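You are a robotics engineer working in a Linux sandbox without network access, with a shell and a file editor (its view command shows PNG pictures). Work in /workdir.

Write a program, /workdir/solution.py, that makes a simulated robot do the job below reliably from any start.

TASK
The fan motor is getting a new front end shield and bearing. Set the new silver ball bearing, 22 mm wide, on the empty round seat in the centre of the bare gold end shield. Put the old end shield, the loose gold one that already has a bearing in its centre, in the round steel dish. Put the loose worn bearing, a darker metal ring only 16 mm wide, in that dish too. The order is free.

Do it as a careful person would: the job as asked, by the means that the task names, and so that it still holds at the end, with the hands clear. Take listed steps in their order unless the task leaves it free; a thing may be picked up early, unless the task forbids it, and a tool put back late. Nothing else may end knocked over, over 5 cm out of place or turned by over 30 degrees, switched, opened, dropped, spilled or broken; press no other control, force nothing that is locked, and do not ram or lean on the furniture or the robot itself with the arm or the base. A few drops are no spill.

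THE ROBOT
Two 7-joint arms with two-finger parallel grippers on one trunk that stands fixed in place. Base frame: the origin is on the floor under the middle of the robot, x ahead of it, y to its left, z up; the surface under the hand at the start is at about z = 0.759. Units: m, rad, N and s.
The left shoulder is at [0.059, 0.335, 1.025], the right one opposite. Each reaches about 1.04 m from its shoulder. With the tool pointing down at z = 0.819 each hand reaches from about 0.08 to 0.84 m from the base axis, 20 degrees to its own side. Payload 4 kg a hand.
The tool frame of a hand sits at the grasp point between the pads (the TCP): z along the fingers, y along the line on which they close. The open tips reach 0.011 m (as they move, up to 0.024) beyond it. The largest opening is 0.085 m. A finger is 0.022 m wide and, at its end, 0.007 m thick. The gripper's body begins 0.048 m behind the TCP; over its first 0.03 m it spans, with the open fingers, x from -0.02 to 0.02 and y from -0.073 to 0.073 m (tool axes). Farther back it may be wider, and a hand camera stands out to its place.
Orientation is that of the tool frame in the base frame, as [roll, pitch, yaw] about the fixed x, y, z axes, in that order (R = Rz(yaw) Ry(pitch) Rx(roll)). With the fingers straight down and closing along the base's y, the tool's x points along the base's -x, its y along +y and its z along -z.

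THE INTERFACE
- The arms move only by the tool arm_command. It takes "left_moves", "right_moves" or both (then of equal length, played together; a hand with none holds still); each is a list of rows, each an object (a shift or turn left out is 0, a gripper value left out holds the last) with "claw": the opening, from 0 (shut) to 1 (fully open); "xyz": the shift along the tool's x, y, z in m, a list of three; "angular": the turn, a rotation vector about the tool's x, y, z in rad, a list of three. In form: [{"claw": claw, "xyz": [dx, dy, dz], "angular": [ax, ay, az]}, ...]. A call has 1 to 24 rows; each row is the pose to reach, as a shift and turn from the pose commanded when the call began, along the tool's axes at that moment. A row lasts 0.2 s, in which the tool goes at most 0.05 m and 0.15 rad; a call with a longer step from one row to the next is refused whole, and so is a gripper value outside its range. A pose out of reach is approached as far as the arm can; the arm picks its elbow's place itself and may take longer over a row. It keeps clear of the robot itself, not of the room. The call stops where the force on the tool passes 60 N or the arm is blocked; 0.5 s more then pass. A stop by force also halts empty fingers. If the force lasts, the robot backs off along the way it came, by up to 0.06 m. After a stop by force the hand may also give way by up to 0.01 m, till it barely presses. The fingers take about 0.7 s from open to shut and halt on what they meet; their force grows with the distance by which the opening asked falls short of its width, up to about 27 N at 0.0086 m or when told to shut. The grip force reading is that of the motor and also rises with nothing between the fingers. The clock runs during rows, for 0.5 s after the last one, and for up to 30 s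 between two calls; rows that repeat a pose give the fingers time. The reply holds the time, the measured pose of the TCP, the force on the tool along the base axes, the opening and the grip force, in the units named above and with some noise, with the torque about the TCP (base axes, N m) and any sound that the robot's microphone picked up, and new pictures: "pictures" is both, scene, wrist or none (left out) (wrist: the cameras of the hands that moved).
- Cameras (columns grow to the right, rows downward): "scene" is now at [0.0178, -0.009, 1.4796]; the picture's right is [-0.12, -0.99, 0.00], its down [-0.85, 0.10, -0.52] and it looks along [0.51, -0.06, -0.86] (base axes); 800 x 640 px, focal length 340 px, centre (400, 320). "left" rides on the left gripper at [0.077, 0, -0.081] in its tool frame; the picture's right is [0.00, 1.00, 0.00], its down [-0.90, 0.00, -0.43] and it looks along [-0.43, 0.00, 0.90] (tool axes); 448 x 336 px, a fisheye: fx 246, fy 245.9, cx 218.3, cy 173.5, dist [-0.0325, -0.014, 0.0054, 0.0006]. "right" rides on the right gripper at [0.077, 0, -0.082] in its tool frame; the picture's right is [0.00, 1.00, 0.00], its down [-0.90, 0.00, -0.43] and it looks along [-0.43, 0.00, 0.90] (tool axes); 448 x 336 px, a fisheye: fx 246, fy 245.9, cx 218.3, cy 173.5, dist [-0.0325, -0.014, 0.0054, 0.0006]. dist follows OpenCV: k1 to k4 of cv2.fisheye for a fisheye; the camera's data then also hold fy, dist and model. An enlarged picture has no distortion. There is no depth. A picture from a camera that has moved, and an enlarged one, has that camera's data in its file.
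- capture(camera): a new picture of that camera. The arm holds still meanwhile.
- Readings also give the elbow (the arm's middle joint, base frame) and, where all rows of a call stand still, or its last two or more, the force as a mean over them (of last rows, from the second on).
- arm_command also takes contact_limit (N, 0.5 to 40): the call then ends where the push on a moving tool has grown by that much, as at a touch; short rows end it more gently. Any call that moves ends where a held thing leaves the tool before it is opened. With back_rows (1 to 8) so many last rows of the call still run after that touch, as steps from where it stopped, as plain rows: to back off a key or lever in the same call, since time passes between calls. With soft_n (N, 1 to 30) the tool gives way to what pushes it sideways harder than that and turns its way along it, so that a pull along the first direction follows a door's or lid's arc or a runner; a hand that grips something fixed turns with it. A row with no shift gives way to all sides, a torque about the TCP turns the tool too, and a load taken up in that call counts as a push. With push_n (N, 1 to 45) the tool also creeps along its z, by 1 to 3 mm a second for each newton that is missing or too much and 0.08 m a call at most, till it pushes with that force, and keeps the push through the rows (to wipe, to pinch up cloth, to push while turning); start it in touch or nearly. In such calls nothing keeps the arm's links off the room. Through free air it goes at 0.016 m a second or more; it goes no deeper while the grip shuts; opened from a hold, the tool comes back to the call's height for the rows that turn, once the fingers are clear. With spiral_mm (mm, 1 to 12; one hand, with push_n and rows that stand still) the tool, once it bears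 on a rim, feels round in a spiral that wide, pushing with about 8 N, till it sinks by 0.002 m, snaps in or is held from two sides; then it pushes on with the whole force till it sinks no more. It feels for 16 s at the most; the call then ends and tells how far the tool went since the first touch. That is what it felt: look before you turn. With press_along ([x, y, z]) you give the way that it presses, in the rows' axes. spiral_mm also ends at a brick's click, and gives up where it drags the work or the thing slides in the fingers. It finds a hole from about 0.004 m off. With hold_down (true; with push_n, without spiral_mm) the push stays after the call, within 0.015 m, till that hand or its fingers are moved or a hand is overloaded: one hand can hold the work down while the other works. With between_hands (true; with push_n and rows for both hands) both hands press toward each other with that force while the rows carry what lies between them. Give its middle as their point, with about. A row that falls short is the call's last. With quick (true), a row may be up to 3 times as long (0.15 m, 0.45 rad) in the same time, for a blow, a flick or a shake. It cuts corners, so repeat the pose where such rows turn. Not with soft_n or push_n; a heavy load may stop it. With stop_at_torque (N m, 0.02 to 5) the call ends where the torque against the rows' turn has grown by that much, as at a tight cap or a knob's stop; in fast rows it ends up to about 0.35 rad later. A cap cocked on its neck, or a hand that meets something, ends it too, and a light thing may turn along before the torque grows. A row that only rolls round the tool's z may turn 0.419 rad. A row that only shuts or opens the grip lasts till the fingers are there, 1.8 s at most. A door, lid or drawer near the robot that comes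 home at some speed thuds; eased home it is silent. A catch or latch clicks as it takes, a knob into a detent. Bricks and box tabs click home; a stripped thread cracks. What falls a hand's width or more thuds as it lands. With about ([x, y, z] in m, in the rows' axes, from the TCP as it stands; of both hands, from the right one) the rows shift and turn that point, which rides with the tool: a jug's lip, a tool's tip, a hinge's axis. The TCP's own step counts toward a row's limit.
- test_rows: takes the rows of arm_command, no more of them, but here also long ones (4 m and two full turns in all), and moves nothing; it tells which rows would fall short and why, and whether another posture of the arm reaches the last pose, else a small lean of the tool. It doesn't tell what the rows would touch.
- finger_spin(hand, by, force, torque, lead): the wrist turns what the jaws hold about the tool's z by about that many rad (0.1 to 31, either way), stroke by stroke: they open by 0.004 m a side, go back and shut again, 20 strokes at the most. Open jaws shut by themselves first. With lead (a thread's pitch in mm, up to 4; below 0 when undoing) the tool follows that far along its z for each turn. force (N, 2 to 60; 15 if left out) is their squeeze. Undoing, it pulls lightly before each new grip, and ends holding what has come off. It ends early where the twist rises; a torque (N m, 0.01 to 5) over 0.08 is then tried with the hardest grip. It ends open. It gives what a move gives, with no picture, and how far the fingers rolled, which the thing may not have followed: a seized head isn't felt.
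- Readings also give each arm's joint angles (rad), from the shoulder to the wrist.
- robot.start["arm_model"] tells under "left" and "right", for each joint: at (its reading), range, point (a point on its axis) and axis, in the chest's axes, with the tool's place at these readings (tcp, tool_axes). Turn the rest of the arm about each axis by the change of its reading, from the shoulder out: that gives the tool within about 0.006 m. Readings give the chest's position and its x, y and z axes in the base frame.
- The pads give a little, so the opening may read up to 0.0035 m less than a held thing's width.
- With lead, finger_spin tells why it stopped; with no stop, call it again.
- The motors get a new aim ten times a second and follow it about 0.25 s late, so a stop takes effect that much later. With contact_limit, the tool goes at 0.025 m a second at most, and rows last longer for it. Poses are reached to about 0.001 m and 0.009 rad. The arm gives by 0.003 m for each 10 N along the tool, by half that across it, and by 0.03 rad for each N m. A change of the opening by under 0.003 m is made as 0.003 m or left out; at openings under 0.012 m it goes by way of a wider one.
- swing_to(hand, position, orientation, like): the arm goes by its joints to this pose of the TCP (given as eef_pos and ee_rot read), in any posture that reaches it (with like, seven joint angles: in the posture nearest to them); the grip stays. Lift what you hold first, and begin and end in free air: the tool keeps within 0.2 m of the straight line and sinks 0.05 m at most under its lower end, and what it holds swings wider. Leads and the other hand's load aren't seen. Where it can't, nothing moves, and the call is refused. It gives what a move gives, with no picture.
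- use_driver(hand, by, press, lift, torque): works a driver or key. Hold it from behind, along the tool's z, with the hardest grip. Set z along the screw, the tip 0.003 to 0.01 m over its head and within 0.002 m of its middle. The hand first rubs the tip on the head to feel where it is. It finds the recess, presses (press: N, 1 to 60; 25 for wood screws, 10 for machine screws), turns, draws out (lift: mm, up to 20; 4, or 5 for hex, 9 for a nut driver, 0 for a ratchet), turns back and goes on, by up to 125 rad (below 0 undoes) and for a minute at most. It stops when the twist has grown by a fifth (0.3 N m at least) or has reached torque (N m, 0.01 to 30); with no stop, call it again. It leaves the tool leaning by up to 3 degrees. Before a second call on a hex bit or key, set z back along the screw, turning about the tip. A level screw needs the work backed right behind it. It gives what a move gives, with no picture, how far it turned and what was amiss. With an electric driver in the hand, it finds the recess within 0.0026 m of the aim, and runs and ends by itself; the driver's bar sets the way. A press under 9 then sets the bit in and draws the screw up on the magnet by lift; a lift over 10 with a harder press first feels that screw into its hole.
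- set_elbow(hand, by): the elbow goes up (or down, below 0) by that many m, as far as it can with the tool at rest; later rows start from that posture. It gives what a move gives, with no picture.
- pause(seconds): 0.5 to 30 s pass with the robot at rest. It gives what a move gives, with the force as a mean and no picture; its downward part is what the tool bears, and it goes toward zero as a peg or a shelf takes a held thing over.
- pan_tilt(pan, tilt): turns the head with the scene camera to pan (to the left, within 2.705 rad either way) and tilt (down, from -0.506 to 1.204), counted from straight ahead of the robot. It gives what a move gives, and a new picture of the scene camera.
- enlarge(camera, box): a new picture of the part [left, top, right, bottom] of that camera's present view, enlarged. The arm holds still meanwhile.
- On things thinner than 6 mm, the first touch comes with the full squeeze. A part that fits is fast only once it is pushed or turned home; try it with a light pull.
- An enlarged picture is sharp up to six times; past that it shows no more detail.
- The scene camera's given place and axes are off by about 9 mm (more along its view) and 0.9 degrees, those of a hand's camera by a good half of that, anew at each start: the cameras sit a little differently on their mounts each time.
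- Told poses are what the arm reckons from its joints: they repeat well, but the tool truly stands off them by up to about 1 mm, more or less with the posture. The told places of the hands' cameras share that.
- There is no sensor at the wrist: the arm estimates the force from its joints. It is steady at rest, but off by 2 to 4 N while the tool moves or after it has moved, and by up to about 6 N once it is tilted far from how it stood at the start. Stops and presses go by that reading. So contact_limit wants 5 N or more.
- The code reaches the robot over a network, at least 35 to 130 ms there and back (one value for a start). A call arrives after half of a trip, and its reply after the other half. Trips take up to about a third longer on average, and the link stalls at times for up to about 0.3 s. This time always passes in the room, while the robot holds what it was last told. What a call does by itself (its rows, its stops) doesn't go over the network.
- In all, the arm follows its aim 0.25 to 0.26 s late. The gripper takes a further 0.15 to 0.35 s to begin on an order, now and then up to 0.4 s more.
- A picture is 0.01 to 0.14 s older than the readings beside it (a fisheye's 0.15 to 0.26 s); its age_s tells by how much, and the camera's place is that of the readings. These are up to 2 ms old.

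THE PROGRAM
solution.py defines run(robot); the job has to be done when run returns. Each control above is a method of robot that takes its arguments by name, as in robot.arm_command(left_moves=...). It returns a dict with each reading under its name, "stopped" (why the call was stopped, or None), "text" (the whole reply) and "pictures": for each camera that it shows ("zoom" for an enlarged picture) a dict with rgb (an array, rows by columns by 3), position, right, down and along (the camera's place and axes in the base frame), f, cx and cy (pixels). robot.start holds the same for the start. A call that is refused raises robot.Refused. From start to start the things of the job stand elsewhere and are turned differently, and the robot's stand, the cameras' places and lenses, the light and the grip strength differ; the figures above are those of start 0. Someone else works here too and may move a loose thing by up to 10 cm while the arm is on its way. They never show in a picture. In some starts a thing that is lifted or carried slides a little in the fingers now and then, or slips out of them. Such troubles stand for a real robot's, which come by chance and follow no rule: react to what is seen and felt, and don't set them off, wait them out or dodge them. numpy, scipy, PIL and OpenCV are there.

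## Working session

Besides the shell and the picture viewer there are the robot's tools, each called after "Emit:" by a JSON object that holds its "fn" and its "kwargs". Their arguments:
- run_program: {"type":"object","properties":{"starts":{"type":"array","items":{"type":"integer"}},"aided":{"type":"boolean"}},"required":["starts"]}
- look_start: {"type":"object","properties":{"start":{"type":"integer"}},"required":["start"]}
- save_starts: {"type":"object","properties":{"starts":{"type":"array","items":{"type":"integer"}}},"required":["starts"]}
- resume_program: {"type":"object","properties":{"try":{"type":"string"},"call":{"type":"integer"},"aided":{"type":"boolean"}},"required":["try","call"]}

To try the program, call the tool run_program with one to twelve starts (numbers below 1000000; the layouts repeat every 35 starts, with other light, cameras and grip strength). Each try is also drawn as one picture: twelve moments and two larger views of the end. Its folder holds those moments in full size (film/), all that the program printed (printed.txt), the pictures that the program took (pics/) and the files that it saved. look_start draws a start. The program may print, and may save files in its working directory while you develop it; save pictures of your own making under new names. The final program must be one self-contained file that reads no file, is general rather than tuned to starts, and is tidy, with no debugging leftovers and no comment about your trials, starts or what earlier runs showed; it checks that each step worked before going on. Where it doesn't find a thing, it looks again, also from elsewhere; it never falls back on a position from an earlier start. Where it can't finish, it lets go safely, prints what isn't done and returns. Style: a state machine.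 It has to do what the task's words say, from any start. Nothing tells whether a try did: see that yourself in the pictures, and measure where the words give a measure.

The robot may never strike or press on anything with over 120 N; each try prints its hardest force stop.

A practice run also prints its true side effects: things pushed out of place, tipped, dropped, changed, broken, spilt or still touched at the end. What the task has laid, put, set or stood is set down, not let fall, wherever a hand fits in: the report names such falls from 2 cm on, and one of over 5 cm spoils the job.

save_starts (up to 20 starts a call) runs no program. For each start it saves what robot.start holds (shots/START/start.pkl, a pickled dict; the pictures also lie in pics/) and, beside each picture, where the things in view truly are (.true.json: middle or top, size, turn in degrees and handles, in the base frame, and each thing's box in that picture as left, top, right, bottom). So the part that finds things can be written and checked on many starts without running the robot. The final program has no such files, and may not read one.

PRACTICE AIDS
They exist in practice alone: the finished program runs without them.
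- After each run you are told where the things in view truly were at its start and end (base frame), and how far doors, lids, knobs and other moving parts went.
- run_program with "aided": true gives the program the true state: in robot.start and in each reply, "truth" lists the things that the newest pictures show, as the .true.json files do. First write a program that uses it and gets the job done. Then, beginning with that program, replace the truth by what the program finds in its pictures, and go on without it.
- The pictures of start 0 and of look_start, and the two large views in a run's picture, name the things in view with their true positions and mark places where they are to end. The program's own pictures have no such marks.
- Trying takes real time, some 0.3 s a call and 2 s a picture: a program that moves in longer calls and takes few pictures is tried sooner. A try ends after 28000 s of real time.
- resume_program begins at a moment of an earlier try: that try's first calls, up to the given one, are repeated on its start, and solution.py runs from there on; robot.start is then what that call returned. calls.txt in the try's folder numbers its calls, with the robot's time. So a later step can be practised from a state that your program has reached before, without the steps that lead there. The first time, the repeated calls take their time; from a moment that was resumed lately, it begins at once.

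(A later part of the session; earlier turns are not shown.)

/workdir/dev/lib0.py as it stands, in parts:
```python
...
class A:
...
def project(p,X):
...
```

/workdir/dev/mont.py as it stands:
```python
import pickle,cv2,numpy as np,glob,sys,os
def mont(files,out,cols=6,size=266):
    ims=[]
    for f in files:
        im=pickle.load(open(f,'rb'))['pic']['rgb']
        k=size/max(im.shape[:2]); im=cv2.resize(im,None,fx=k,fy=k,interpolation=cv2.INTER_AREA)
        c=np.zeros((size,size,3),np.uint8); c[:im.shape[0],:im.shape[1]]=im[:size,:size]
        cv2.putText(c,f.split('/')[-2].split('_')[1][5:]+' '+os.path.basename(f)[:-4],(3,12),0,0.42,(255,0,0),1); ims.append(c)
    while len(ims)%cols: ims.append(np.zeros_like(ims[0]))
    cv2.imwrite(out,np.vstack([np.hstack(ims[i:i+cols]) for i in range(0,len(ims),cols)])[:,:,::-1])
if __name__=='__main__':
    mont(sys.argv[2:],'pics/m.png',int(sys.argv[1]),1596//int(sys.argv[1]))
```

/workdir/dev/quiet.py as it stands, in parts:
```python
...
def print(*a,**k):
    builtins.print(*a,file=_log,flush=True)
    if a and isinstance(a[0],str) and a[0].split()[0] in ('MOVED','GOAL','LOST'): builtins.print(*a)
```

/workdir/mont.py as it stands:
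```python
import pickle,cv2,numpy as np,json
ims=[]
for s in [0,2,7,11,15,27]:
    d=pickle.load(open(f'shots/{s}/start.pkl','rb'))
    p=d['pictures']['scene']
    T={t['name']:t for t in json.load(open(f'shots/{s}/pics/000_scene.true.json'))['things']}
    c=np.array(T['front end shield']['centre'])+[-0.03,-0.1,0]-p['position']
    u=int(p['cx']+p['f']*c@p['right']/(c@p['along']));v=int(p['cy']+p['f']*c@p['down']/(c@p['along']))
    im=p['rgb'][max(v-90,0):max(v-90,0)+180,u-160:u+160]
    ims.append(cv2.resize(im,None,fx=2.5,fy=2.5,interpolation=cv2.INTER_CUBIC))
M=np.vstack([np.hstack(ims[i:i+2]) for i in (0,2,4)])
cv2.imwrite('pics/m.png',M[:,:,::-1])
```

Emit:
{"fn": "run_program", "kwargs": {"starts": [15,16,27,7,17,20,31,2], "aided": true}}

```text
start 15: the program ran to its end; ended at 158 s after 140 calls; force stops 0; side effects: dish was pushed out of place; picture: runs/008_start15/film.png
truly, at the start (base frame, m): worn bearing middle [0.771, 0.098, 0.763], turned 170.0 degrees; steel parts dish middle [0.655, -0.234, 0.781], turned -88.0 degrees; front end shield middle [0.79, 0.001, 0.772], turned -38.0 degrees; dish top [0.655, -0.234, 0.774], turned -88.0 degrees; new ball bearing middle [0.66, 0.08, 0.763], turned -90.0 degrees; bearing seat top [0.64, -0.003, 0.767], turned -38.0 degrees; plain yoke clamp middle [0.718, -0.121, 0.763], turned 22.0 degrees; bare end shield middle [0.64, -0.003, 0.772], turned -38.0 degrees; steel-bushed yoke clamp middle [0.782, -0.354, 0.763], turned -40.0 degrees
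truly, at the end (base frame, m): worn bearing middle [0.735, -0.19, 0.763], turned 119.0 degrees; steel parts dish middle [0.651, -0.297, 0.781], turned -69.0 degrees; front end shield middle [0.644, -0.288, 0.786], turned -47.0 degrees; dish top [0.651, -0.297, 0.774], turned -69.0 degrees; new ball bearing middle [0.641, -0.003, 0.771], turned -97.0 degrees; bearing seat top [0.641, -0.003, 0.767], turned -38.0 degrees; bare end shield middle [0.641, -0.003, 0.772], turned -38.0 degrees; left front guard clip middle [0.798, 0.192, 0.838], turned to 90.0 degrees (shut 0.0, open 90.0)
truly, parts that move: left front guard clip turns from 0 (shut) to 90 (open) degrees: 90 at the start, 90 to 90 on the way, 90 at the end; right front guard clip turns from 0 (shut) to 90 (open) degrees: 90 at the start, 90 to 90 on the way, 90 at the end; rotor shaft turns from 0 (shut) to 360 (open) degrees: 0 at the start, 0 to 0 on the way, 0 at the end
LOST
LOST
LOST

start 16: the program ran to its end; ended at 140 s after 125 calls; force stops 0; side effects: none; picture: runs/008_start16/film.png
truly, at the start (base frame, m): worn bearing middle [0.727, 0.192, 0.763], turned -90.0 degrees; steel parts dish middle [0.615, -0.12, 0.781], turned -90.0 degrees; front end shield middle [0.74, 0.101, 0.772], turned -38.0 degrees; dish top [0.615, -0.12, 0.774], turned -90.0 degrees; new ball bearing middle [0.61, 0.18, 0.763], turned -90.0 degrees; bearing seat top [0.583, 0.07, 0.767], turned 90.0 degrees; left front guard clip middle [0.748, 0.292, 0.838], turned to 90.0 degrees (shut 0.0, open 90.0); bare end shield middle [0.583, 0.07, 0.772], turned 90.0 degrees; plain yoke clamp middle [0.668, -0.021, 0.763], turned 22.0 degrees; motor cover middle [0.814, 0.236, 0.865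], turned -3.0 degrees; steel-bushed yoke clamp middle [0.732, -0.254, 0.763], turned -40.0 degrees
truly, at the end (base frame, m): worn bearing middle [0.645, -0.145, 0.777], turned -116.0 degrees; steel parts dish middle [0.615, -0.12, 0.781], turned -90.0 degrees; front end shield middle [0.606, -0.113, 0.786], turned -39.0 degrees; dish top [0.615, -0.12, 0.774], turned -90.0 degrees; new ball bearing middle [0.584, 0.071, 0.771], turned -102.0 degrees; bearing seat top [0.584, 0.071, 0.767], turned 90.0 degrees; bare end shield middle [0.584, 0.071, 0.772], turned 90.0 degrees; long self-tapping screw middle [0.629, 0.01, 0.763], turned -154.0 degrees; left front guard clip middle [0.748, 0.292, 0.838], turned to 90.0 degrees (shut 0.0, open 90.0); motor screw middle [0.669, -0.003, 0.763], turned 93.0 degrees; plain yoke clamp middle [0.668, -0.021, 0.763], turned 22.0 degrees; motor cover middle [0.814, 0.236, 0.865], turned -3.0 degrees; meter switch middle [0.616, -0.51, 0.782], turned to 0.0 degrees (shut 0.0, open 90.0)
truly, parts that move: left front guard clip turns from 0 (shut) to 90 (open) degrees: 90 at the start, 90 to 90 on the way, 90 at the end; meter switch turns from 0 (shut) to 90 (open) degrees: 0 at the start, 0 to 0 on the way, 0 at the end; right front guard clip turns from 0 (shut) to 90 (open) degrees: 90 at the start, 90 to 90 on the way, 90 at the end; rotor shaft turns from 0 (shut) to 360 (open) degrees: 0 at the start, 0 to 0 on the way, 0 at the end
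LOST

start 27: the program ran to its end; ended at 125 s after 105 calls; force stops 0; side effects: none; picture: runs/008_start27/film.png
truly, at the start (base frame, m): worn bearing middle [0.723, 0.109, 0.763], turned -2.0 degrees; steel parts dish middle [0.611, -0.301, 0.781], turned -83.0 degrees; front end shield middle [0.74, 0.001, 0.772], turned -38.0 degrees; dish top [0.611, -0.301, 0.774], turned -83.0 degrees; new ball bearing middle [0.576, 0.083, 0.763], turned 180.0 degrees; bearing seat top [0.608, -0.012, 0.767], turned 87.0 degrees; plain yoke clamp middle [0.668, -0.121, 0.763], turned 22.0 degrees; steel-bushed yoke clamp middle [0.732, -0.354, 0.763], turned -40.0 degrees; bare end shield middle [0.608, -0.012, 0.772], turned 87.0 degrees; cross-head screwdriver middle [0.805, -0.272, 0.771], turned 43.0 degrees; left front guard clip middle [0.748, 0.192, 0.838], turned to 90.0 degrees (shut 0.0, open 90.0); meter switch middle [0.616, -0.61, 0.782], turned to 0.0 degrees (shut 0.0, open 90.0); motor cover middle [0.814, 0.136, 0.865], turned -3.0 degrees; green motor lead middle [0.816, -0.204, 0.768]
truly, at the end (base frame, m): worn bearing middle [0.635, -0.33, 0.777], turned -32.0 degrees; steel parts dish middle [0.611, -0.301, 0.781], turned -83.0 degrees; front end shield middle [0.604, -0.292, 0.786], turned -49.0 degrees; dish top [0.611, -0.301, 0.774], turned -83.0 degrees; new ball bearing middle [0.608, -0.012, 0.771], turned 173.0 degrees; bearing seat top [0.608, -0.012, 0.767], turned 87.0 degrees; bare end shield middle [0.608, -0.012, 0.772], turned 87.0 degrees; left front guard clip middle [0.748, 0.192, 0.838], turned to 90.0 degrees (shut 0.0, open 90.0); motor cover middle [0.814, 0.136, 0.865], turned -3.0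 degrees
truly, parts that move: left front guard clip turns from 0 (shut) to 90 (open) degrees: 90 at the start, 90 to 90 on the way, 90 at the end; meter switch turns from 0 (shut) to 90 (open) degrees: 0 at the start, 0 to 0 on the way, 0 at the end; right front guard clip turns from 0 (shut) to 90 (open) degrees: 90 at the start, 90 to 90 on the way, 90 at the end

start 7: the program ran to its end; ended at 127 s after 105 calls; force stops 0; side effects: none; picture: runs/008_start7/film.png
truly, at the start (base frame, m): worn bearing middle [0.712, 0.208, 0.763], turned -171.0 degrees; steel parts dish middle [0.615, -0.12, 0.781], turned -90.0 degrees; front end shield middle [0.74, 0.101, 0.772], turned -38.0 degrees; dish top [0.615, -0.12, 0.774], turned -90.0 degrees; new ball bearing middle [0.562, 0.184, 0.763], turned -12.0 degrees; bearing seat top [0.572, 0.084, 0.767], turned 30.0 degrees; bare end shield middle [0.572, 0.084, 0.772], turned 30.0 degrees; left front guard clip middle [0.748, 0.292, 0.838], turned to 90.0 degrees (shut 0.0, open 90.0); motor cover middle [0.814, 0.236, 0.865], turned -3.0 degrees; plain yoke clamp middle [0.668, -0.021, 0.763], turned 22.0 degrees; motor cowl middle [0.85, 0.206, 0.815], turned -95.0 degrees; right front guard clip middle [0.854, 0.122, 0.815], turned to 90.0 degrees (shut 0.0, open 90.0)
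truly, at the end (base frame, m): worn bearing middle [0.645, -0.143, 0.777], turned 161.0 degrees; steel parts dish middle [0.615, -0.12, 0.781], turned -90.0 degrees; front end shield middle [0.606, -0.113, 0.786], turned -40.0 degrees; dish top [0.615, -0.12, 0.774], turned -90.0 degrees; new ball bearing middle [0.572, 0.084, 0.771], turned -21.0 degrees; bearing seat top [0.572, 0.084, 0.767], turned 30.0 degrees; bare end shield middle [0.572, 0.084, 0.772], turned 30.0 degrees; left front guard clip middle [0.748, 0.292, 0.838], turned to 90.0 degrees (shut 0.0, open 90.0); motor screw middle [0.669, -0.003, 0.763], turned 93.0 degrees; plain yoke clamp middle [0.668, -0.021, 0.763], turned 22.0 degrees; motor cover middle [0.814, 0.236, 0.865], turned -3.0 degrees; meter switch middle [0.616, -0.51, 0.782], turned to 0.0 degrees (shut 0.0, open 90.0)
truly, parts that move: left front guard clip turns from 0 (shut) to 90 (open) degrees: 90 at the start, 90 to 90 on the way, 90 at the end; right front guard clip turns from 0 (shut) to 90 (open) degrees: 90 at the start, 90 to 90 on the way, 90 at the end; meter switch turns from 0 (shut) to 90 (open) degrees: 0 at the start, 0 to 0 on the way, 0 at the end; rotor shaft turns from 0 (shut) to 360 (open) degrees: 0 at the start, 0 to 0 on the way, 0 at the end

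start 17: the program ran to its end; ended at 143 s after 125 calls; force stops 0; side effects: none; picture: runs/008_start17/film.png
truly, at the start (base frame, m): worn bearing middle [0.818, 0.2, 0.763], turned 17.0 degrees; steel parts dish middle [0.715, -0.12, 0.781], turned -90.0 degrees; front end shield middle [0.84, 0.101, 0.772], turned -38.0 degrees; dish top [0.715, -0.12, 0.774], turned -90.0 degrees; new ball bearing middle [0.665, 0.189, 0.763], turned -11.0 degrees; bearing seat top [0.695, 0.08, 0.767], turned -90.0 degrees; plain yoke clamp middle [0.768, -0.021, 0.763], turned 22.0 degrees; bare end shield middle [0.695, 0.08, 0.772], turned -90.0 degrees; steel-bushed yoke clamp middle [0.832, -0.254, 0.763], turned -40.0 degrees; cross-head screwdriver middle [0.905, -0.172, 0.771], turned 43.0 degrees
truly, at the end (base frame, m): worn bearing middle [0.747, -0.143, 0.777], turned -19.0 degrees; steel parts dish middle [0.715, -0.12, 0.781], turned -90.0 degrees; front end shield middle [0.703, -0.114, 0.786], turned -35.0 degrees; dish top [0.715, -0.12, 0.774], turned -90.0 degrees; new ball bearing middle [0.695, 0.079, 0.771], turned -19.0 degrees; bearing seat top [0.695, 0.079, 0.767], turned -90.0 degrees; bare end shield middle [0.695, 0.079, 0.772], turned -90.0 degrees; long self-tapping screw middle [0.729, 0.009, 0.763], turned -154.0 degrees
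truly, parts that move: left front guard clip turns from 0 (shut) to 90 (open) degrees: 90 at the start, 90 to 90 on the way, 90 at the end; right front guard clip turns from 0 (shut) to 90 (open) degrees: 90 at the start, 90 to 90 on the way, 90 at the end; rotor shaft turns from 0 (shut) to 360 (open) degrees: 0 at the start, 0 to 0 on the way, 0 at the end
LOST

start 20: the program ran to its end; ended at 120 s after 105 calls; force stops 0; side effects: none; picture: runs/008_start20/film.png
truly, at the start (base frame, m): worn bearing middle [0.777, 0.142, 0.763], turned -90.0 degrees; steel parts dish middle [0.667, -0.248, 0.781], turned -82.0 degrees; front end shield middle [0.79, 0.051, 0.772], turned -38.0 degrees; dish top [0.667, -0.248, 0.774], turned -82.0 degrees; new ball bearing middle [0.637, 0.149, 0.763], turned -152.0 degrees; bearing seat top [0.655, 0.038, 0.767], turned -165.0 degrees; plain yoke clamp middle [0.718, -0.071, 0.763], turned 22.0 degrees; steel-bushed yoke clamp middle [0.782, -0.304, 0.763], turned -40.0 degrees
truly, at the end (base frame, m): worn bearing middle [0.695, -0.275, 0.777], turned -119.0 degrees; steel parts dish middle [0.667, -0.248, 0.781], turned -82.0 degrees; front end shield middle [0.658, -0.24, 0.786], turned -44.0 degrees; dish top [0.667, -0.248, 0.774], turned -82.0 degrees; new ball bearing middle [0.655, 0.038, 0.771], turned -161.0 degrees; bearing seat top [0.655, 0.038, 0.767], turned -165.0 degrees; bare end shield middle [0.655, 0.038, 0.772], turned -165.0 degrees; left front guard clip middle [0.798, 0.242, 0.838], turned to 90.0 degrees (shut 0.0, open 90.0)
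truly, parts that move: left front guard clip turns from 0 (shut) to 90 (open) degrees: 90 at the start, 90 to 90 on the way, 90 at the end; right front guard clip turns from 0 (shut) to 90 (open) degrees: 90 at the start, 90 to 90 on the way, 90 at the end

start 31: the program ran to its end; ended at 122 s after 105 calls; force stops 0; side effects: none; picture: runs/008_start31/film.png
truly, at the start (base frame, m): worn bearing middle [0.827, 0.142, 0.763], turned -90.0 degrees; steel parts dish middle [0.716, -0.2, 0.781], turned -101.0 degrees; front end shield middle [0.84, 0.051, 0.772], turned -38.0 degrees; dish top [0.716, -0.2, 0.774], turned -101.0 degrees; new ball bearing middle [0.7, 0.118, 0.763], turned -148.0 degrees; bearing seat top [0.687, 0.038, 0.767], turned 56.0 degrees; bare end shield middle [0.687, 0.038, 0.772], turned 56.0 degrees; left front guard clip middle [0.848, 0.242, 0.838], turned to 90.0 degrees (shut 0.0, open 90.0); motor cover middle [0.914, 0.186, 0.865], turned -3.0 degrees; plain yoke clamp middle [0.768, -0.071, 0.763], turned 22.0 degrees
truly, at the end (base frame, m): worn bearing middle [0.745, -0.225, 0.777], turned -115.0 degrees; steel parts dish middle [0.716, -0.2, 0.781], turned -101.0 degrees; front end shield middle [0.705, -0.193, 0.786], turned -39.0 degrees; dish top [0.716, -0.2, 0.774], turned -101.0 degrees; new ball bearing middle [0.687, 0.037, 0.771], turned -156.0 degrees; bearing seat top [0.687, 0.037, 0.767], turned 56.0 degrees; bare end shield middle [0.687, 0.037, 0.772], turned 56.0 degrees
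truly, parts that move: left front guard clip turns from 0 (shut) to 90 (open) degrees: 90 at the start, 90 to 90 on the way, 90 at the end; right front guard clip turns from 0 (shut) to 90 (open) degrees: 90 at the start, 90 to 90 on the way, 90 at the end; rotor shaft turns from 0 (shut) to 360 (open) degrees: 0 at the start, 0 to 0 on the way, 0 at the end

start 2: the program ran to its end; ended at 122 s after 105 calls; force stops 0; side effects: none; picture: runs/008_start2/film.png
truly, at the start (base frame, m): steel parts dish middle [0.631, -0.199, 0.781], turned 0.0 degrees; front end shield middle [0.74, 0.051, 0.772], turned -38.0 degrees; dish top [0.631, -0.199, 0.774], turned 0.0 degrees; new ball bearing middle [0.575, 0.141, 0.763], turned 161.0 degrees; bearing seat top [0.592, 0.048, 0.767], turned 57.0 degrees; bare end shield middle [0.592, 0.048, 0.772], turned 57.0 degrees; left front guard clip middle [0.748, 0.242, 0.838], turned to 90.0 degrees (shut 0.0, open 90.0); motor cover middle [0.814, 0.186, 0.865], turned -3.0 degrees
truly, at the end (base frame, m): worn bearing middle [0.66, -0.226, 0.777], turned -93.0 degrees; steel parts dish middle [0.631, -0.199, 0.781], turned 0.0 degrees; front end shield middle [0.622, -0.19, 0.786], turned -43.0 degrees; dish top [0.631, -0.199, 0.774], turned 0.0 degrees; new ball bearing middle [0.593, 0.048, 0.771], turned 154.0 degrees; bearing seat top [0.593, 0.048, 0.767], turned 57.0 degrees; bare end shield middle [0.593, 0.048, 0.772], turned 57.0 degrees; left front guard clip middle [0.748, 0.242, 0.838], turned to 90.0 degrees (shut 0.0, open 90.0); long self-tapping screw middle [0.629, -0.041, 0.763], turned -154.0 degrees; motor cover middle [0.814, 0.186, 0.865], turned -3.0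 degrees; motor screw middle [0.669, -0.053, 0.763], turned 93.0 degrees; plain yoke clamp middle [0.668, -0.071, 0.763], turned 22.0 degrees; meter switch middle [0.616, -0.56, 0.782], turned to 0.0 degrees (shut 0.0, open 90.0)
truly, parts that move: left front guard clip turns from 0 (shut) to 90 (open) degrees: 90 at the start, 90 to 90 on the way, 90 at the end; meter switch turns from 0 (shut) to 90 (open) degrees: 0 at the start, 0 to 0 on the way, 0 at the end; right front guard clip turns from 0 (shut) to 90 (open) degrees: 90 at the start, 90 to 90 on the way, 90 at the end; rotor shaft turns from 0 (shut) to 360 (open) degrees: 0 at the start, 0 to 0 on the way, 0 at the end
```

```bash
cd /workdir; for s in 15 16 17; do echo "--- $s"; awk '/^== /{print} /LOST/{print p2; print p1; print} {p2=p1; p1=$0}' runs/008_start$s/log.txt | cut -c1-175; done; echo; awk '/^== worn/{c++} c==2' runs/008_start15/log.txt | cut -c1-150 | head -12;  python3 dev/mont.py 6 $(ls runs/008_start15/*.pkl | grep -E 'worn|lost' | head -18)
```

```text
--- 15
== new ball bearing [0.66  0.08  0.763] az -22.991165025790345 tilt 12.000000000000002
== worn bearing [0.771 0.098 0.763] az -18.410803953085743 tilt 35.0
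left go [ 0.677  -0.2543  0.8555] err [ 7.8 35.8  0.4] [ 0.024  0.005 -0.037] stopped in row 10 (left hand): the held thing left the tool; q [ 0.7  1.1 -0.2  0.9  0.2  0.6 -0.
above [ 0.739 -0.184  0.763] 180 0.0 [ 0.641 -0.003  0.772] [ 0.655 -0.234  0.781]
LOST
== worn bearing [ 0.739 -0.184  0.763] az -37.352151410905414 tilt 35.0
left go [ 0.6732 -0.2578  0.857 ] err [-0.3  0.7 -0.1] [-0.007  0.     0.001] None q [ 0.7  1.1 -0.2  0.8  0.2  0.6 -0.1] el [0.35 0.09 1.21] w 0.0
above [ 0.735 -0.19   0.763] 180 0.0 [ 0.641 -0.003  0.772] [ 0.661 -0.242  0.781]
LOST
== worn bearing [ 0.735 -0.19   0.763] az -37.833886162850646 tilt 35.0
left go [ 0.684  -0.2654  0.876 ] err [-1.1 -0.4  0.6] [ 0.004  0.004 -0.003] None q [ 0.7  1.1 -0.2  0.7  0.2  0.7 -0.1] el [0.35 0.08 1.2 ] w 0.0027
above [ 0.735 -0.19   0.763] 180 0.0027 [ 0.641 -0.003  0.772] [ 0.642 -0.309  0.816]
LOST
== front end shield [0.79  0.001 0.772] az -38.0 tilt 29.999999999999996
--- 16
== new ball bearing [0.61  0.18  0.763] az -15.711649117156831 tilt 12.000000000000002
== worn bearing [0.727 0.192 0.763] az -12.083041346777046 tilt 35.0
== front end shield [0.74  0.101 0.772] az -38.0 tilt 29.999999999999996
left go [ 0.6049 -0.1113  0.8564] err [119.9 190.5  -8.8] [ 0.013  0.005 -0.025] stopped in row 1 (left hand): the held thing left the tool;  q [ 0.1  0.9 -0.3  1.4  0.1  0.4 
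above [0.747 0.094 0.772] 0 0.0 [0.584 0.071 0.772] [ 0.615 -0.12   0.781]
LOST
== front end shield [0.747 0.094 0.772] az -37.0 tilt 29.999999999999996
--- 17
== new ball bearing [0.665 0.189 0.763] az -13.545785739870684 tilt 12.000000000000002
== worn bearing [0.818 0.2   0.763] az -10.08547629996247 tilt 35.0
left go [ 0.7393 -0.1371  0.8581] err [ 0.1  0.3 -1.5] [ 0.009 -0.007  0.005] None q [ 0.6  1.  -0.   1.   0.1  0.5 -0. ] el [0.36 0.13 1.24] w 0.0
above [0.823 0.195 0.763] 0 0.0 [0.695 0.079 0.772] [ 0.715 -0.12   0.781]
LOST
== worn bearing [0.823 0.195 0.763] az -10.384020687620144 tilt 35.0
== front end shield [0.84  0.101 0.772] az -38.0 tilt 29.999999999999996

== worn bearing [ 0.739 -0.184  0.763] az -37.352151410905414 tilt 35.0
left go [ 0.7325 -0.179   0.8667] err [-1.2 -0.2  0.5] [ 0.005 -0.002  0.001] None q [ 0.6  1.1 -0.2  0.8  0.2  0.6 -0.1] el [0.37 0.13 1.22] w 0.0305
left go [ 0.7325 -0.179   0.8017] err [5.8 2.6 7.7] [ 0.008  0.012 -0.004] None q [ 0.6  1.2 -0.1  0.9  0.2  0.5 -0.1] el [0.38 0.12 1.2 ] w 0.0305
left go [ 0.7325 -0.179   0.7867] err [-1.3 -2.6  3. ] [ 0.001 -0.004 -0.002] None q [ 0.6  1.2 -0.1  0.9  0.2  0.5 -0.1] el [0.38 0.12 1.19] w 0.0335
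claw 0 0.0235 23.2
left go [ 0.7295 -0.1827  0.848 ] err [-0.5  3.  -7.1] [ 0.    -0.011 -0.002] None q [ 0.6  1.1 -0.2  0.9  0.2  0.6 -0.1] el [0.38 0.12 1.21] w 0.0
held [ 0.735 -0.19   0.763] 180 0.0 24.8 expect [ 0.7389 -0.1814  0.8136]
left go [ 0.6732 -0.2578  0.857 ] err [-0.3  0.7 -0.1] [-0.007  0.     0.001] None q [ 0.7  1.1 -0.2  0.8  0.2  0.6 -0.1] el [0.35 0.09 1.21] w 0.0
above [ 0.735 -0.19   0.763] 180 0.0 [ 0.641 -0.003  0.772] [ 0.661 -0.242  0.781]
LOST
left go [ 0.6732 -0.2578  0.952 ] err [-0.5 -1.   0.2] [-0.003 -0.004  0.003] None q [ 0.7  1.  -0.2  0.6  0.2  0.9 -0.1] el [0.34 0.1  1.24] w 0.0853
```

View /workdir/pics/m.png

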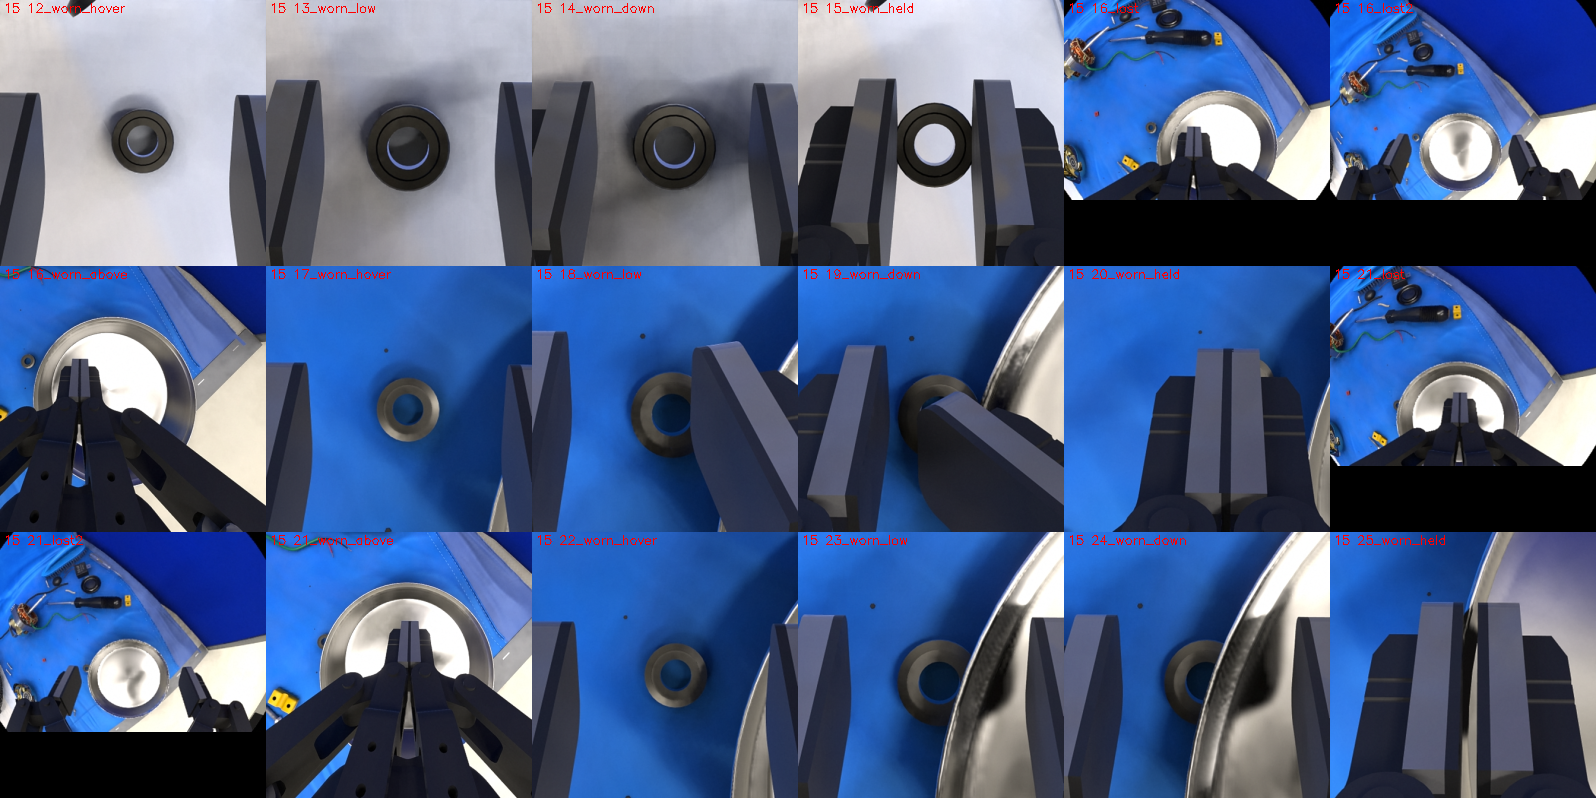

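```bash
cd /workdir; cat > dev/geo.py <<'E'
import pickle,glob,cv2,numpy as np,sys
sys.path.insert(0,'dev')
from lib0 import project
from scipy.optimize import least_squares,minimize
from scipy import ndimage as ndi
def load(pat): return pickle.load(open(sorted(glob.glob(pat))[0],'rb'))
def rect(p,c,z,half,res,yaw=0):
    a=np.arange(-half,half+res/2,res); X,Y=np.meshgrid(a,a)
    x=c[0]+X*np.cos(yaw)-Y*np.sin(yaw); y=c[1]+X*np.sin(yaw)+Y*np.cos(yaw)
    uv=project(p,np.stack([x,y,np.full_like(x,z)],-1)).astype(np.float32)
    return cv2.remap(p['rgb'],uv[...,0],uv[...,1],cv2.INTER_CUBIC)
def profile(p,c,rs):
    g=p['rgb'].astype(np.float32).mean(2); th=np.linspace(0,2*np.pi,180,endpoint=False)
    P=np.stack([c[0]+rs[:,None]*np.cos(th),c[1]+rs[:,None]*np.sin(th),np.full((len(rs),180),c[2])],-1)
    uv=project(p,P); return ndi.map_coordinates(g,[uv[...,1],uv[...,0]],order=1)
if __name__=='__main__':
    import matplotlib
E
python3 -c "import matplotlib" ; cat > dev/g1.py <<'E'
import sys; sys.path.insert(0,'dev')
from geo import *
for run,tag,name,R in [('007_start33','new_hover','new ball bearing',0.013),('008_start7','new_hover','new ball bearing',0.013),('007_start33','worn_low','worn bearing',0.01),('008_start7','worn_low','worn bearing',0.01),('007_start33','front_low','front end shield',0.02),('008_start7','front_low','front end shield',0.02)]:
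    d=load(f'runs/{run}/*{tag}.pkl'); p=d['pic']; c=np.array(d['truth'][name]['centre']); c[2]={'new':.767,'wor':.766,'fro':.772}[tag[:3]]
    rs=np.arange(0.002,R,0.00005)
    def sc(xy,s=3):
        m=profile(p,[xy[0],xy[1],c[2]],rs[::2]).mean(1); return -np.sum(np.diff(m)**2)
    best=min(((sc(c[:2]+[dx,dy]),dx,dy) for dx in np.arange(-.012,.012,.0007) for dy in np.arange(-.012,.012,.0007)))
    r=minimize(lambda v:sc(c[:2]+v/1000),np.array(best[1:])*1000,method='Nelder-Mead'); c[:2]+=r.x/1000
    pr=profile(p,c,rs); m=np.median(pr,1); g=ndi.gaussian_filter1d(m,1.5,order=1)
    pk=[i for i in range(1,len(g)-1) if abs(g[i])>=abs(g[i-1]) and abs(g[i])>abs(g[i+1]) and abs(g[i])>0.8]
    print(run,tag,r.x.round(1),[(round(rs[i]*1000,2).item(),round(g[i],1).item()) for i in pk])
E
python3 dev/g1.py; python3 dev/mont.py 3 runs/008_start7/*front_low.pkl runs/008_start7/*front_held.pkl runs/008_start7/*front_done.pkl runs/008_start31/*new_above.pkl runs/008_start31/*new_done.pkl runs/008_start31/*worn_done.pkl
```

```text
007_start33 new_hover [ 1.8 -0.4] [(2.25, 1.2999999523162842), (2.6, 2.0), (2.85, 0.800000011920929), (3.3, 0.8999999761581421), (3.85, 24.5), (4.25, -1.0), (5.35, 1.2000000476837158), (5.7, -25.799999237060547), (6.05, 2.0), (8.6, -3.0999999046325684), (8.95, 27.5), (9.3, -1.2999999523162842), (10.1, 0.800000011920929), (10.45, -18.100000381469727), (10.8, 2.200000047683716)]
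008_start7 new_hover [-3.   3.6] [(2.4, 1.0), (2.9, 1.5), (3.05, 1.5), (4.05, 14.100000381469727), (6.0, -14.699999809265137), (8.85, -1.7999999523162842), (9.4, 16.100000381469727), (11.0, -10.899999618530273), (11.5, 0.800000011920929), (12.75, -1.100000023841858)]
007_start33 worn_low [ 1.9 -0.4] [(3.7, 11.100000381469727), (3.95, -7.599999904632568), (5.7, -9.699999809265137), (6.05, 9.399999618530273), (7.55, -1.7000000476837158), (7.85, 9.899999618530273), (8.65, 1.2000000476837158)]
008_start7 worn_low [-3.9  3.6] [(3.45, 3.700000047683716), (3.85, 1.7999999523162842), (4.15, -6.0), (6.0, -3.200000047683716), (6.35, 3.0999999046325684), (8.2, 7.5)]
007_start33 front_low [ 2.2 -0.5] [(2.65, 1.5), (3.15, -0.8999999761581421), (3.7, 14.399999618530273), (4.3, -1.7000000476837158), (5.05, 1.100000023841858), (5.6, -11.399999618530273), (8.65, 10.100000381469727), (9.65, 1.399999976158142), (10.15, -11.100000381469727), (10.55, 10.100000381469727), (11.0, -1.399999976158142), (11.65, -4.800000190734863), (11.95, -8.100000381469727), (12.35, 1.100000023841858), (13.6, 5.199999809265137), (14.55, -7.800000190734863), (14.85, 1.2999999523162842), (15.05, -2.0999999046325684), (15.45, 5.199999809265137), (15.95, -1.5), (16.55, -7.599999904632568), (17.3, 1.0), (17.5, 1.2999999523162842), (17.9, 2.0999999046325684)]
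008_start7 front_low [-1.6  5. ] [(2.4, 1.0), (3.75, 6.199999809265137), (6.05, -5.5), (9.0, 5.400000095367432), (10.6, -2.5999999046325684), (11.4, 1.399999976158142), (12.15, -2.5), (12.8, -4.300000190734863), (14.4, 4.0), (15.45, -5.5), (16.25, 2.200000047683716), (17.6, -4.199999809265137), (18.75, 1.399999976158142)]Traceback (most recent call last):
  File "<string>", line 1, in <module>
    import matplotlib
ModuleNotFoundError: No module named 'matplotlib'
```

View /workdir/pics/m.png

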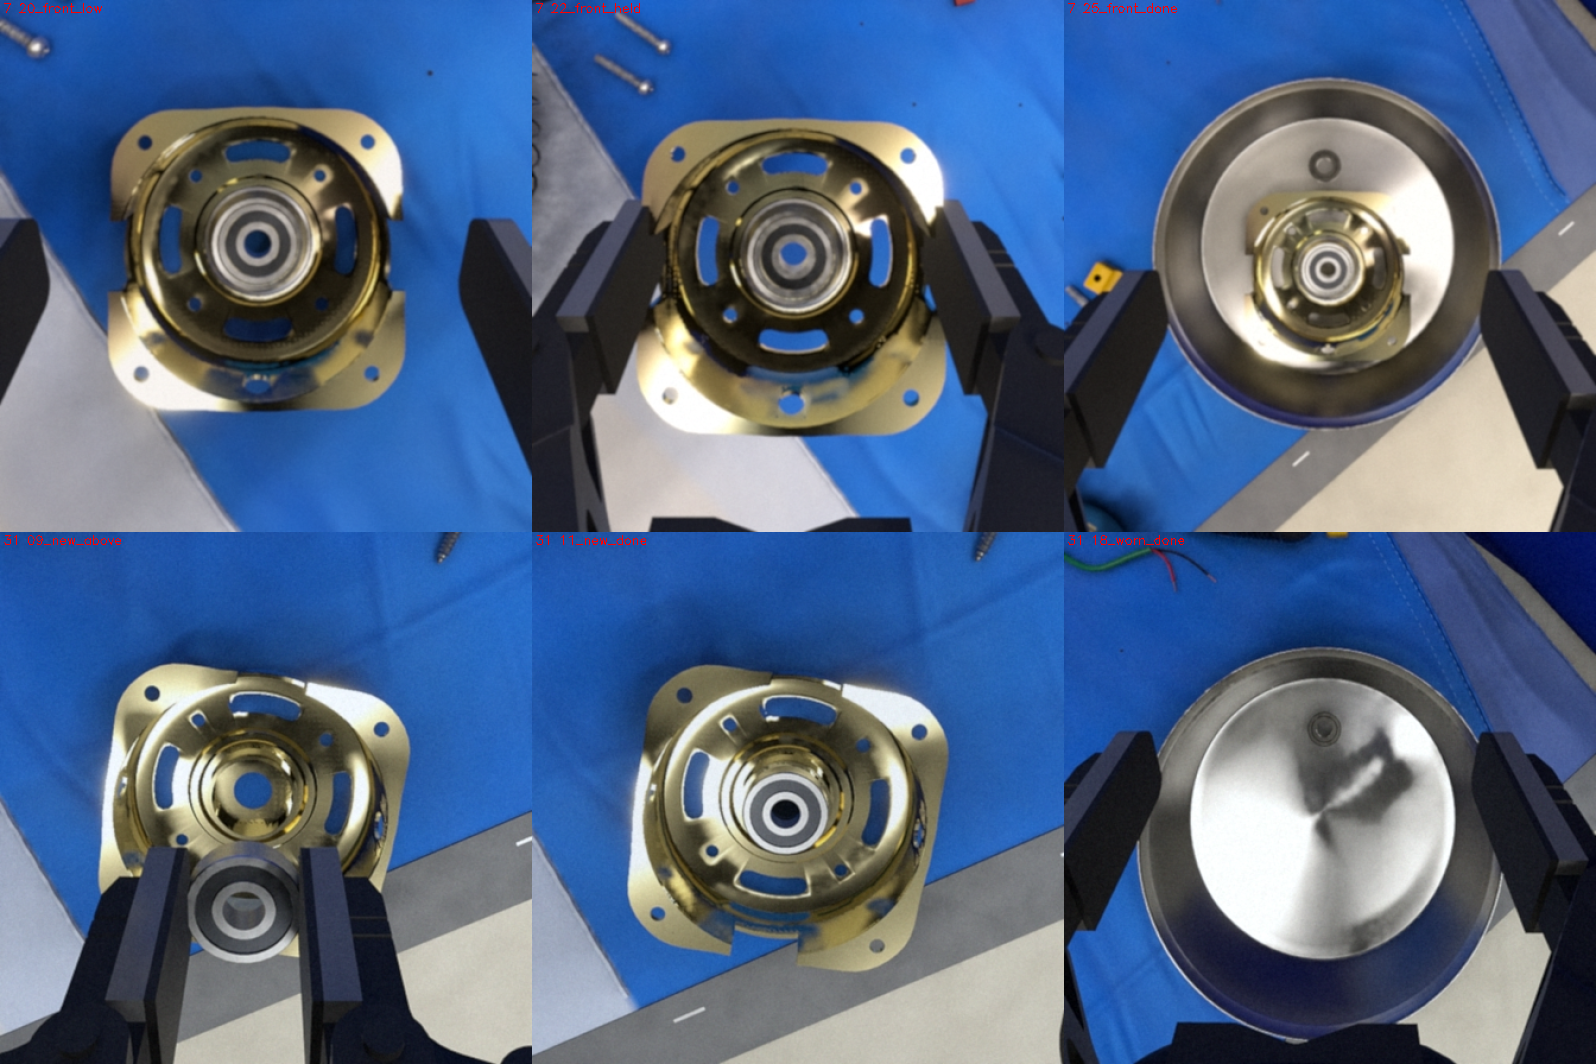

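```bash
cd /workdir; cat > dev/v0.py <<'E'
import pickle,glob,cv2,numpy as np
from scipy.optimize import least_squares
from scipy import ndimage as ndi
from scipy.spatial.transform import Rotation as Rot
def load(pat): return pickle.load(open(sorted(glob.glob(pat))[0],'rb'))
class View:
    def __init__(s,pic,mount=np.zeros(6)):
        s.pic=pic; A=np.column_stack([pic['right'],pic['down'],pic['along']]); A=Rot.from_matrix(A).as_matrix()
        s.position=pic['position']+A@mount[:3]; s.axes=A@Rot.from_rotvec(mount[3:]).as_matrix()
        s.img=pic['rgb'].astype(np.float32)
    def project(s,X):
        p=s.pic; c=(X-s.position)@s.axes
        return np.stack([p['cx']+p['f']*c[...,0]/c[...,2],p['cy']+p['f']*c[...,1]/c[...,2]],-1)
    def sample(s,uv,img=None):
        uv=uv.astype(np.float32); return cv2.remap(s.img if img is None else img,uv[...,0],uv[...,1],cv2.INTER_LINEAR,borderMode=cv2.BORDER_REPLICATE)
    def rect(s,c,z,half,res,yaw=0):
        a=np.arange(-half,half+res/2,res); X,Y=np.meshgrid(a,a)
        x=c[0]+X*np.cos(yaw)-Y*np.sin(yaw); y=c[1]+X*np.sin(yaw)+Y*np.cos(yaw)
        return s.sample(s.project(np.stack([x,y,np.full_like(x,z)],-1)))
def ring(r,z,n,c=(0,0)):
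    t=np.linspace(0,2*np.pi,n,endpoint=False)
    return np.column_stack([c[0]+r*np.cos(t),c[1]+r*np.sin(t),np.full(n,z),-np.sin(t),np.cos(t),np.zeros(n)])
NEW=np.vstack([ring(r,0.007,40) for r in (0.00405,0.006,0.0094,0.011)])
def search(v,M,c,half,res):
    best=None; a=np.arange(-half-0.012,half+0.012+res/2,res)
    im=cv2.GaussianBlur(v.rect(c,c[2]+M[0,2],half+0.012,res),(0,0),1)
    g=cv2.Sobel(im,-1,1,0)/8+1j*cv2.Sobel(im,-1,0,1)/8; t=(g*g).sum(2)/((abs(g)**2).sum(2)+20)
    n=int(0.012/res); K=np.zeros((2*n+1,2*n+1),complex); ij=np.round(M[:,:2]/res).astype(int)+n
    np.add.at(K,(ij[:,1],ij[:,0]),-(M[:,3]+1j*M[:,4])**2/len(M))
    S=cv2.filter2D(t.real.astype('f'),-1,K.real.astype('f'))+cv2.filter2D(t.imag.astype('f'),-1,K.imag.astype('f'))
    i,j=np.unravel_index(S.argmax(),S.shape); return c+[a[j],a[i],0]
def fit(v,M,c,free=(0,1,2),wins=(0.0009,0.0005,0.0003),R=np.eye(3),ret=False):
    x=np.r_[c,0,0,0.]; free=list(free)
    def place(x):
        Q=Rot.from_rotvec(x[3:]).as_matrix()@R; return M[:,:3]@Q.T+x[:3],M[:,3:]@Q.T
    for w in wins:
        P,T=place(x); uv=v.project(P); d=v.project(P+1e-4*T)-uv; n=d[:,::-1]*[1,-1]; n/=np.linalg.norm(n,axis=1)[:,None]
        k=v.pic['f']/((x[:3]-v.position)@v.axes[:,2]); m=max(2,int(w*k*2)); o=np.arange(-m-2,m+3)*0.5
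        pr=v.sample(uv[:,None]+o[None,:,None]*n[:,None],cv2.GaussianBlur(v.img,(0,0),0.8))
        g=np.linalg.norm(pr[:,2:]-pr[:,:-2],axis=2); i=g[:,1:-1].argmax(1)+1; r=np.arange(len(M))
        a,b,c_=g[r,i-1],g[r,i],g[r,i+1]; ok=(b>=a)&(b>=c_)&(b>4)
        off=o[i+1]+0.25*(a-c_)/np.minimum(a-2*b+c_,-1e-6); E=uv+off[:,None]*n
        def res(y):
            z=x.copy(); z[free]=y; return (((v.project(place(z)[0])-E)*n).sum(1))[ok]
        s=least_squares(res,x[free],loss='cauchy',f_scale=max(0.5,w*k/4),x_scale=1e-3); x[free]=s.x
    e=np.full(len(M),np.nan); e[ok]=res(s.x)/k
    return (x,e) if ret else x
def calibrate(run,scale=False,verbose=False):
    obs=[]
    for f in sorted(glob.glob(run+'/0[1-6]_*.pkl')):
        if 'cal' not in f and 'new_hover' not in f and 'new_low' not in f: continue
        d=pickle.load(open(f,'rb')); v=View(d['pic']); c=np.array(d['truth']['new ball bearing']['centre']); c[2]=0.76
        x,e=fit(v,NEW,search(v,NEW,c,0.015,0.0003),ret=True)
        obs.append((v.position,v.axes,(x[:3]+[0,0,0.007]-v.position)@v.axes))
        if verbose: print(f[-16:],np.round((x[:3]-c)*1000,2),np.round(np.nanmedian(e.reshape(4,-1),1)*1000,3),np.isfinite(e).mean())
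    def res(y):
        Rm=Rot.from_rotvec(y[3:6]).as_matrix()
        return np.concatenate([(p+A@(y[:3]+Rm@q*(1+y[9]))-y[6:9])/0.0002 for p,A,q in obs]+[y[:3]/0.004,y[3:6]/0.008,[(y[8]-0.767)/0.0005,y[9]/(0.05 if scale else 1e-5)]])
    s=least_squares(res,np.r_[np.zeros(6),c,0],x_scale=1e-3)
    if verbose or scale: print(run,'mount',np.round(s.x[:3]*1000,1),np.round(np.degrees(s.x[3:6]),2),'err',np.round((s.x[6:9]-c)*1000,2),'scale',round(s.x[9],4),'rms',round(np.sqrt(np.mean(s.fun[:-8]**2))*0.2,3))
    return s.x[:6]
if __name__=='__main__':
    runs=sorted(glob.glob('runs/00[78]_start*'))
    calibrate(runs[0],verbose=True)
    for r in runs: calibrate(r,scale=True)
E
python3 dev/v0.py
```

```text
art33/01_cal.pkl [ -0.5    0.6  -12.04] [ 0.007 -0.016  0.023 -0.01 ] 1.0
art33/02_cal.pkl [ 0.06  2.37 -8.76] [ 0.011 -0.018  0.011 -0.002] 1.0
art33/03_cal.pkl [-0.98 -0.64 -8.95] [ 0.012 -0.011  0.005 -0.003] 1.0
art33/04_cal.pkl [ 1.14 -0.03 -9.03] [ 0.01  -0.013  0.006 -0.003] 0.9875
05_new_hover.pkl [ -0.75   0.63 -10.03] [ 0.009 -0.012  0.006 -0.007] 1.0
3/06_new_low.pkl [-1.05  1.39 -8.24] [ 0.012 -0.014  0.013 -0.001] 1.0
runs/007_start33 mount [ 0.7  0.  -8.5] [-0.36 -0.25  0.17] err [-0.14  0.84  6.06] scale -0.0 rms 0.724
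runs/007_start33 mount [ 0.7  0.3 -3.2] [-0.34 -0.25  0.18] err [0.33 0.66 6.95] scale -0.0316 rms 0.107
runs/008_start15 mount [ 0.5 -4.2  1.5] [-0.28 -0.55 -0.37] err [-0.32  0.04  7.29] scale -0.0278 rms 0.104
runs/008_start16 mount [ 3.3 -5.2  4.7] [ 0.67 -0.2  -0.12] err [-0.12  0.2   7.15] scale -0.0301 rms 0.142
runs/008_start17 mount [ 2.8 -0.8  2.1] [-0.14  0.12 -0.6 ] err [0.68 0.62 7.2 ] scale -0.0297 rms 0.164
runs/008_start2 mount [-1.8 -2.3  4.1] [ 0.24  0.05 -0.3 ] err [0.47 0.77 7.26] scale -0.0329 rms 0.077
runs/008_start20 mount [4.3 5.2 0.2] [0.01 0.13 0.01] err [-0.28 -0.49  7.  ] scale -0.0324 rms 0.137
runs/008_start27 mount [ 0.8 -1.2 -2.1] [-0.27 -0.26  0.16] err [0.34 0.01 7.43] scale -0.0316 rms 0.134
runs/008_start31 mount [ 4.3 -4.5  6.1] [-0.25 -0.24  0.11] err [ 0.27 -0.45  7.49] scale -0.0325 rms 0.138
runs/008_start7 mount [ 2.6 -1.8  5.8] [ 0.29 -0.13  0.21] err [-0.45  0.74  7.17] scale -0.0322 rms 0.105
```

```bash
cd /workdir; sed -i 's/for r in (0.00405,0.006,0.0094,0.011)/for r in (0.00392,0.0058,0.00911,0.01065)/' dev/v0.py; cat > dev/g2.py <<'E'
import sys; sys.path.insert(0,'dev')
from v0 import *
import json
runs=sorted(glob.glob('runs/00[78]_start*'))
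MT={r:calibrate(r) for r in runs}; pickle.dump(MT,open('dev/mounts.pkl','wb'))
ims=[]
for tag,name,zs in (('front_hover','front end shield',(0.784,0.767)),('new_above','bare end shield',(0.784,0.767))):
  for z in zs:
    acc=0
    for r in runs:
        d=load(r+f'/*{tag}.pkl'); v=View(d['pic'],MT[r]); t=d['truth'][name]; c=np.array(t['centre']); c[2]=0.76
        if tag=='front_hover':
            c0=c.copy(); c0[2]=0.766; x=fit(v,NEW,search(v,NEW,c0,0.004,0.0003)); c[:2]=x[:2]
            if z==zs[0]: print(r,np.round((x[:3]-c0)*1000,2))
        im=cv2.GaussianBlur(v.rect(c,z,0.04,0.0001,np.radians(t['yaw'])),(0,0),1.5)
        g=np.sqrt((cv2.Sobel(im,-1,1,0)**2+cv2.Sobel(im,-1,0,1)**2).sum(2)); acc=acc+g/(g+40)
    im=cv2.cvtColor((acc/len(runs)*330).clip(0,255).astype(np.uint8),cv2.COLOR_GRAY2BGR)
    for k in range(0,801,100): im[k,::4]=(0,0,255); im[::4,k]=(0,0,255)
    ims.append(im)
cv2.imwrite('pics/m.png',np.hstack([ims[0],ims[1]])); cv2.imwrite('pics/m2.png',np.hstack([ims[2],ims[3]]))
for r in runs[:1]+runs[2:]:
    d=load(r+'/*worn_done.pkl'); v=View(d['pic'],MT[r]); c=np.array(d['truth']['steel parts dish']['centre'])
    out=[]
    for z,lo,hi in ((0.802,0.069,0.079),(0.774,0.05,0.066)):
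        rs=np.arange(lo,hi,0.0001); th=np.linspace(0,2*np.pi,180)
        pr=v.sample(v.project(np.stack([c[0]+rs[:,None]*np.cos(th),c[1]+rs[:,None]*np.sin(th),np.full((len(rs),180),z)],-1)))
        g=np.linalg.norm(np.gradient(pr,axis=0),axis=2); rr=rs[g.argmax(0)]
        A=np.column_stack([np.ones(180),np.cos(th),np.sin(th),np.cos(2*th),np.sin(2*th)])
        s=least_squares(lambda y:(A@y-rr)*1000,[np.median(rr),0,0,0,0],loss='cauchy',f_scale=0.3); out.append(np.round(s.x*1000,1))
    print(r,*out,np.round(v.position-c,3))
E
python3 dev/g2.py
```

```text
runs/007_start33 [ 0.15  1.24 -7.1 ]
runs/008_start15 [-0.62  0.65 -6.66]
runs/008_start16 [-0.62  0.95 -8.44]
runs/008_start17 [-0.52  0.88 -7.17]
runs/008_start2 [ 0.15  1.19 -7.05]
runs/008_start20 [-0.67 -0.01 -8.64]
runs/008_start27 [ 0.19  0.71 -6.92]
runs/008_start31 [-0.21  0.64 -7.14]
runs/008_start7 [-0.87  1.67 -9.06]
runs/007_start33 [74.3  0.9  0.8  0.2 -0.2] [62.4  1.3  0.6 -0.   0.1] [ 0.026 -0.023  0.21 ]
runs/008_start16 [74.1  0.8 -0.3  0.2 -0.2] [62.5  0.7 -0.3 -0.   0.1] [ 0.038 -0.037  0.209]
runs/008_start17 [74.2  0.3 -0.4  0.1 -0.1] [62.4  0.6 -0.4 -0.1  0.1] [ 0.038 -0.031  0.203]
runs/008_start2 [74.3  0.9  0.4  0.2 -0. ] [62.5  1.1  0.2 -0.   0.1] [ 0.038 -0.033  0.204]
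runs/008_start20 [74.2  0.2 -1.3  0.2 -0.1] [62.6  0.2 -1.3 -0.   0.1] [ 0.027 -0.031  0.207]
runs/008_start27 [74.5  1.3 -0.2  0.1 -0. ] [62.7  1.3 -0.2  0.   0. ] [ 0.03  -0.036  0.21 ]
runs/008_start31 [74.4  0.9 -0.4  0.1 -0.1] [62.6  1.  -0.5 -0.   0.1] [ 0.036 -0.035  0.202]
runs/008_start7 [74.3  0.7  0.7  0.2 -0.2] [62.6  0.7  0.7 -0.   0.1] [ 0.035 -0.031  0.205]
```

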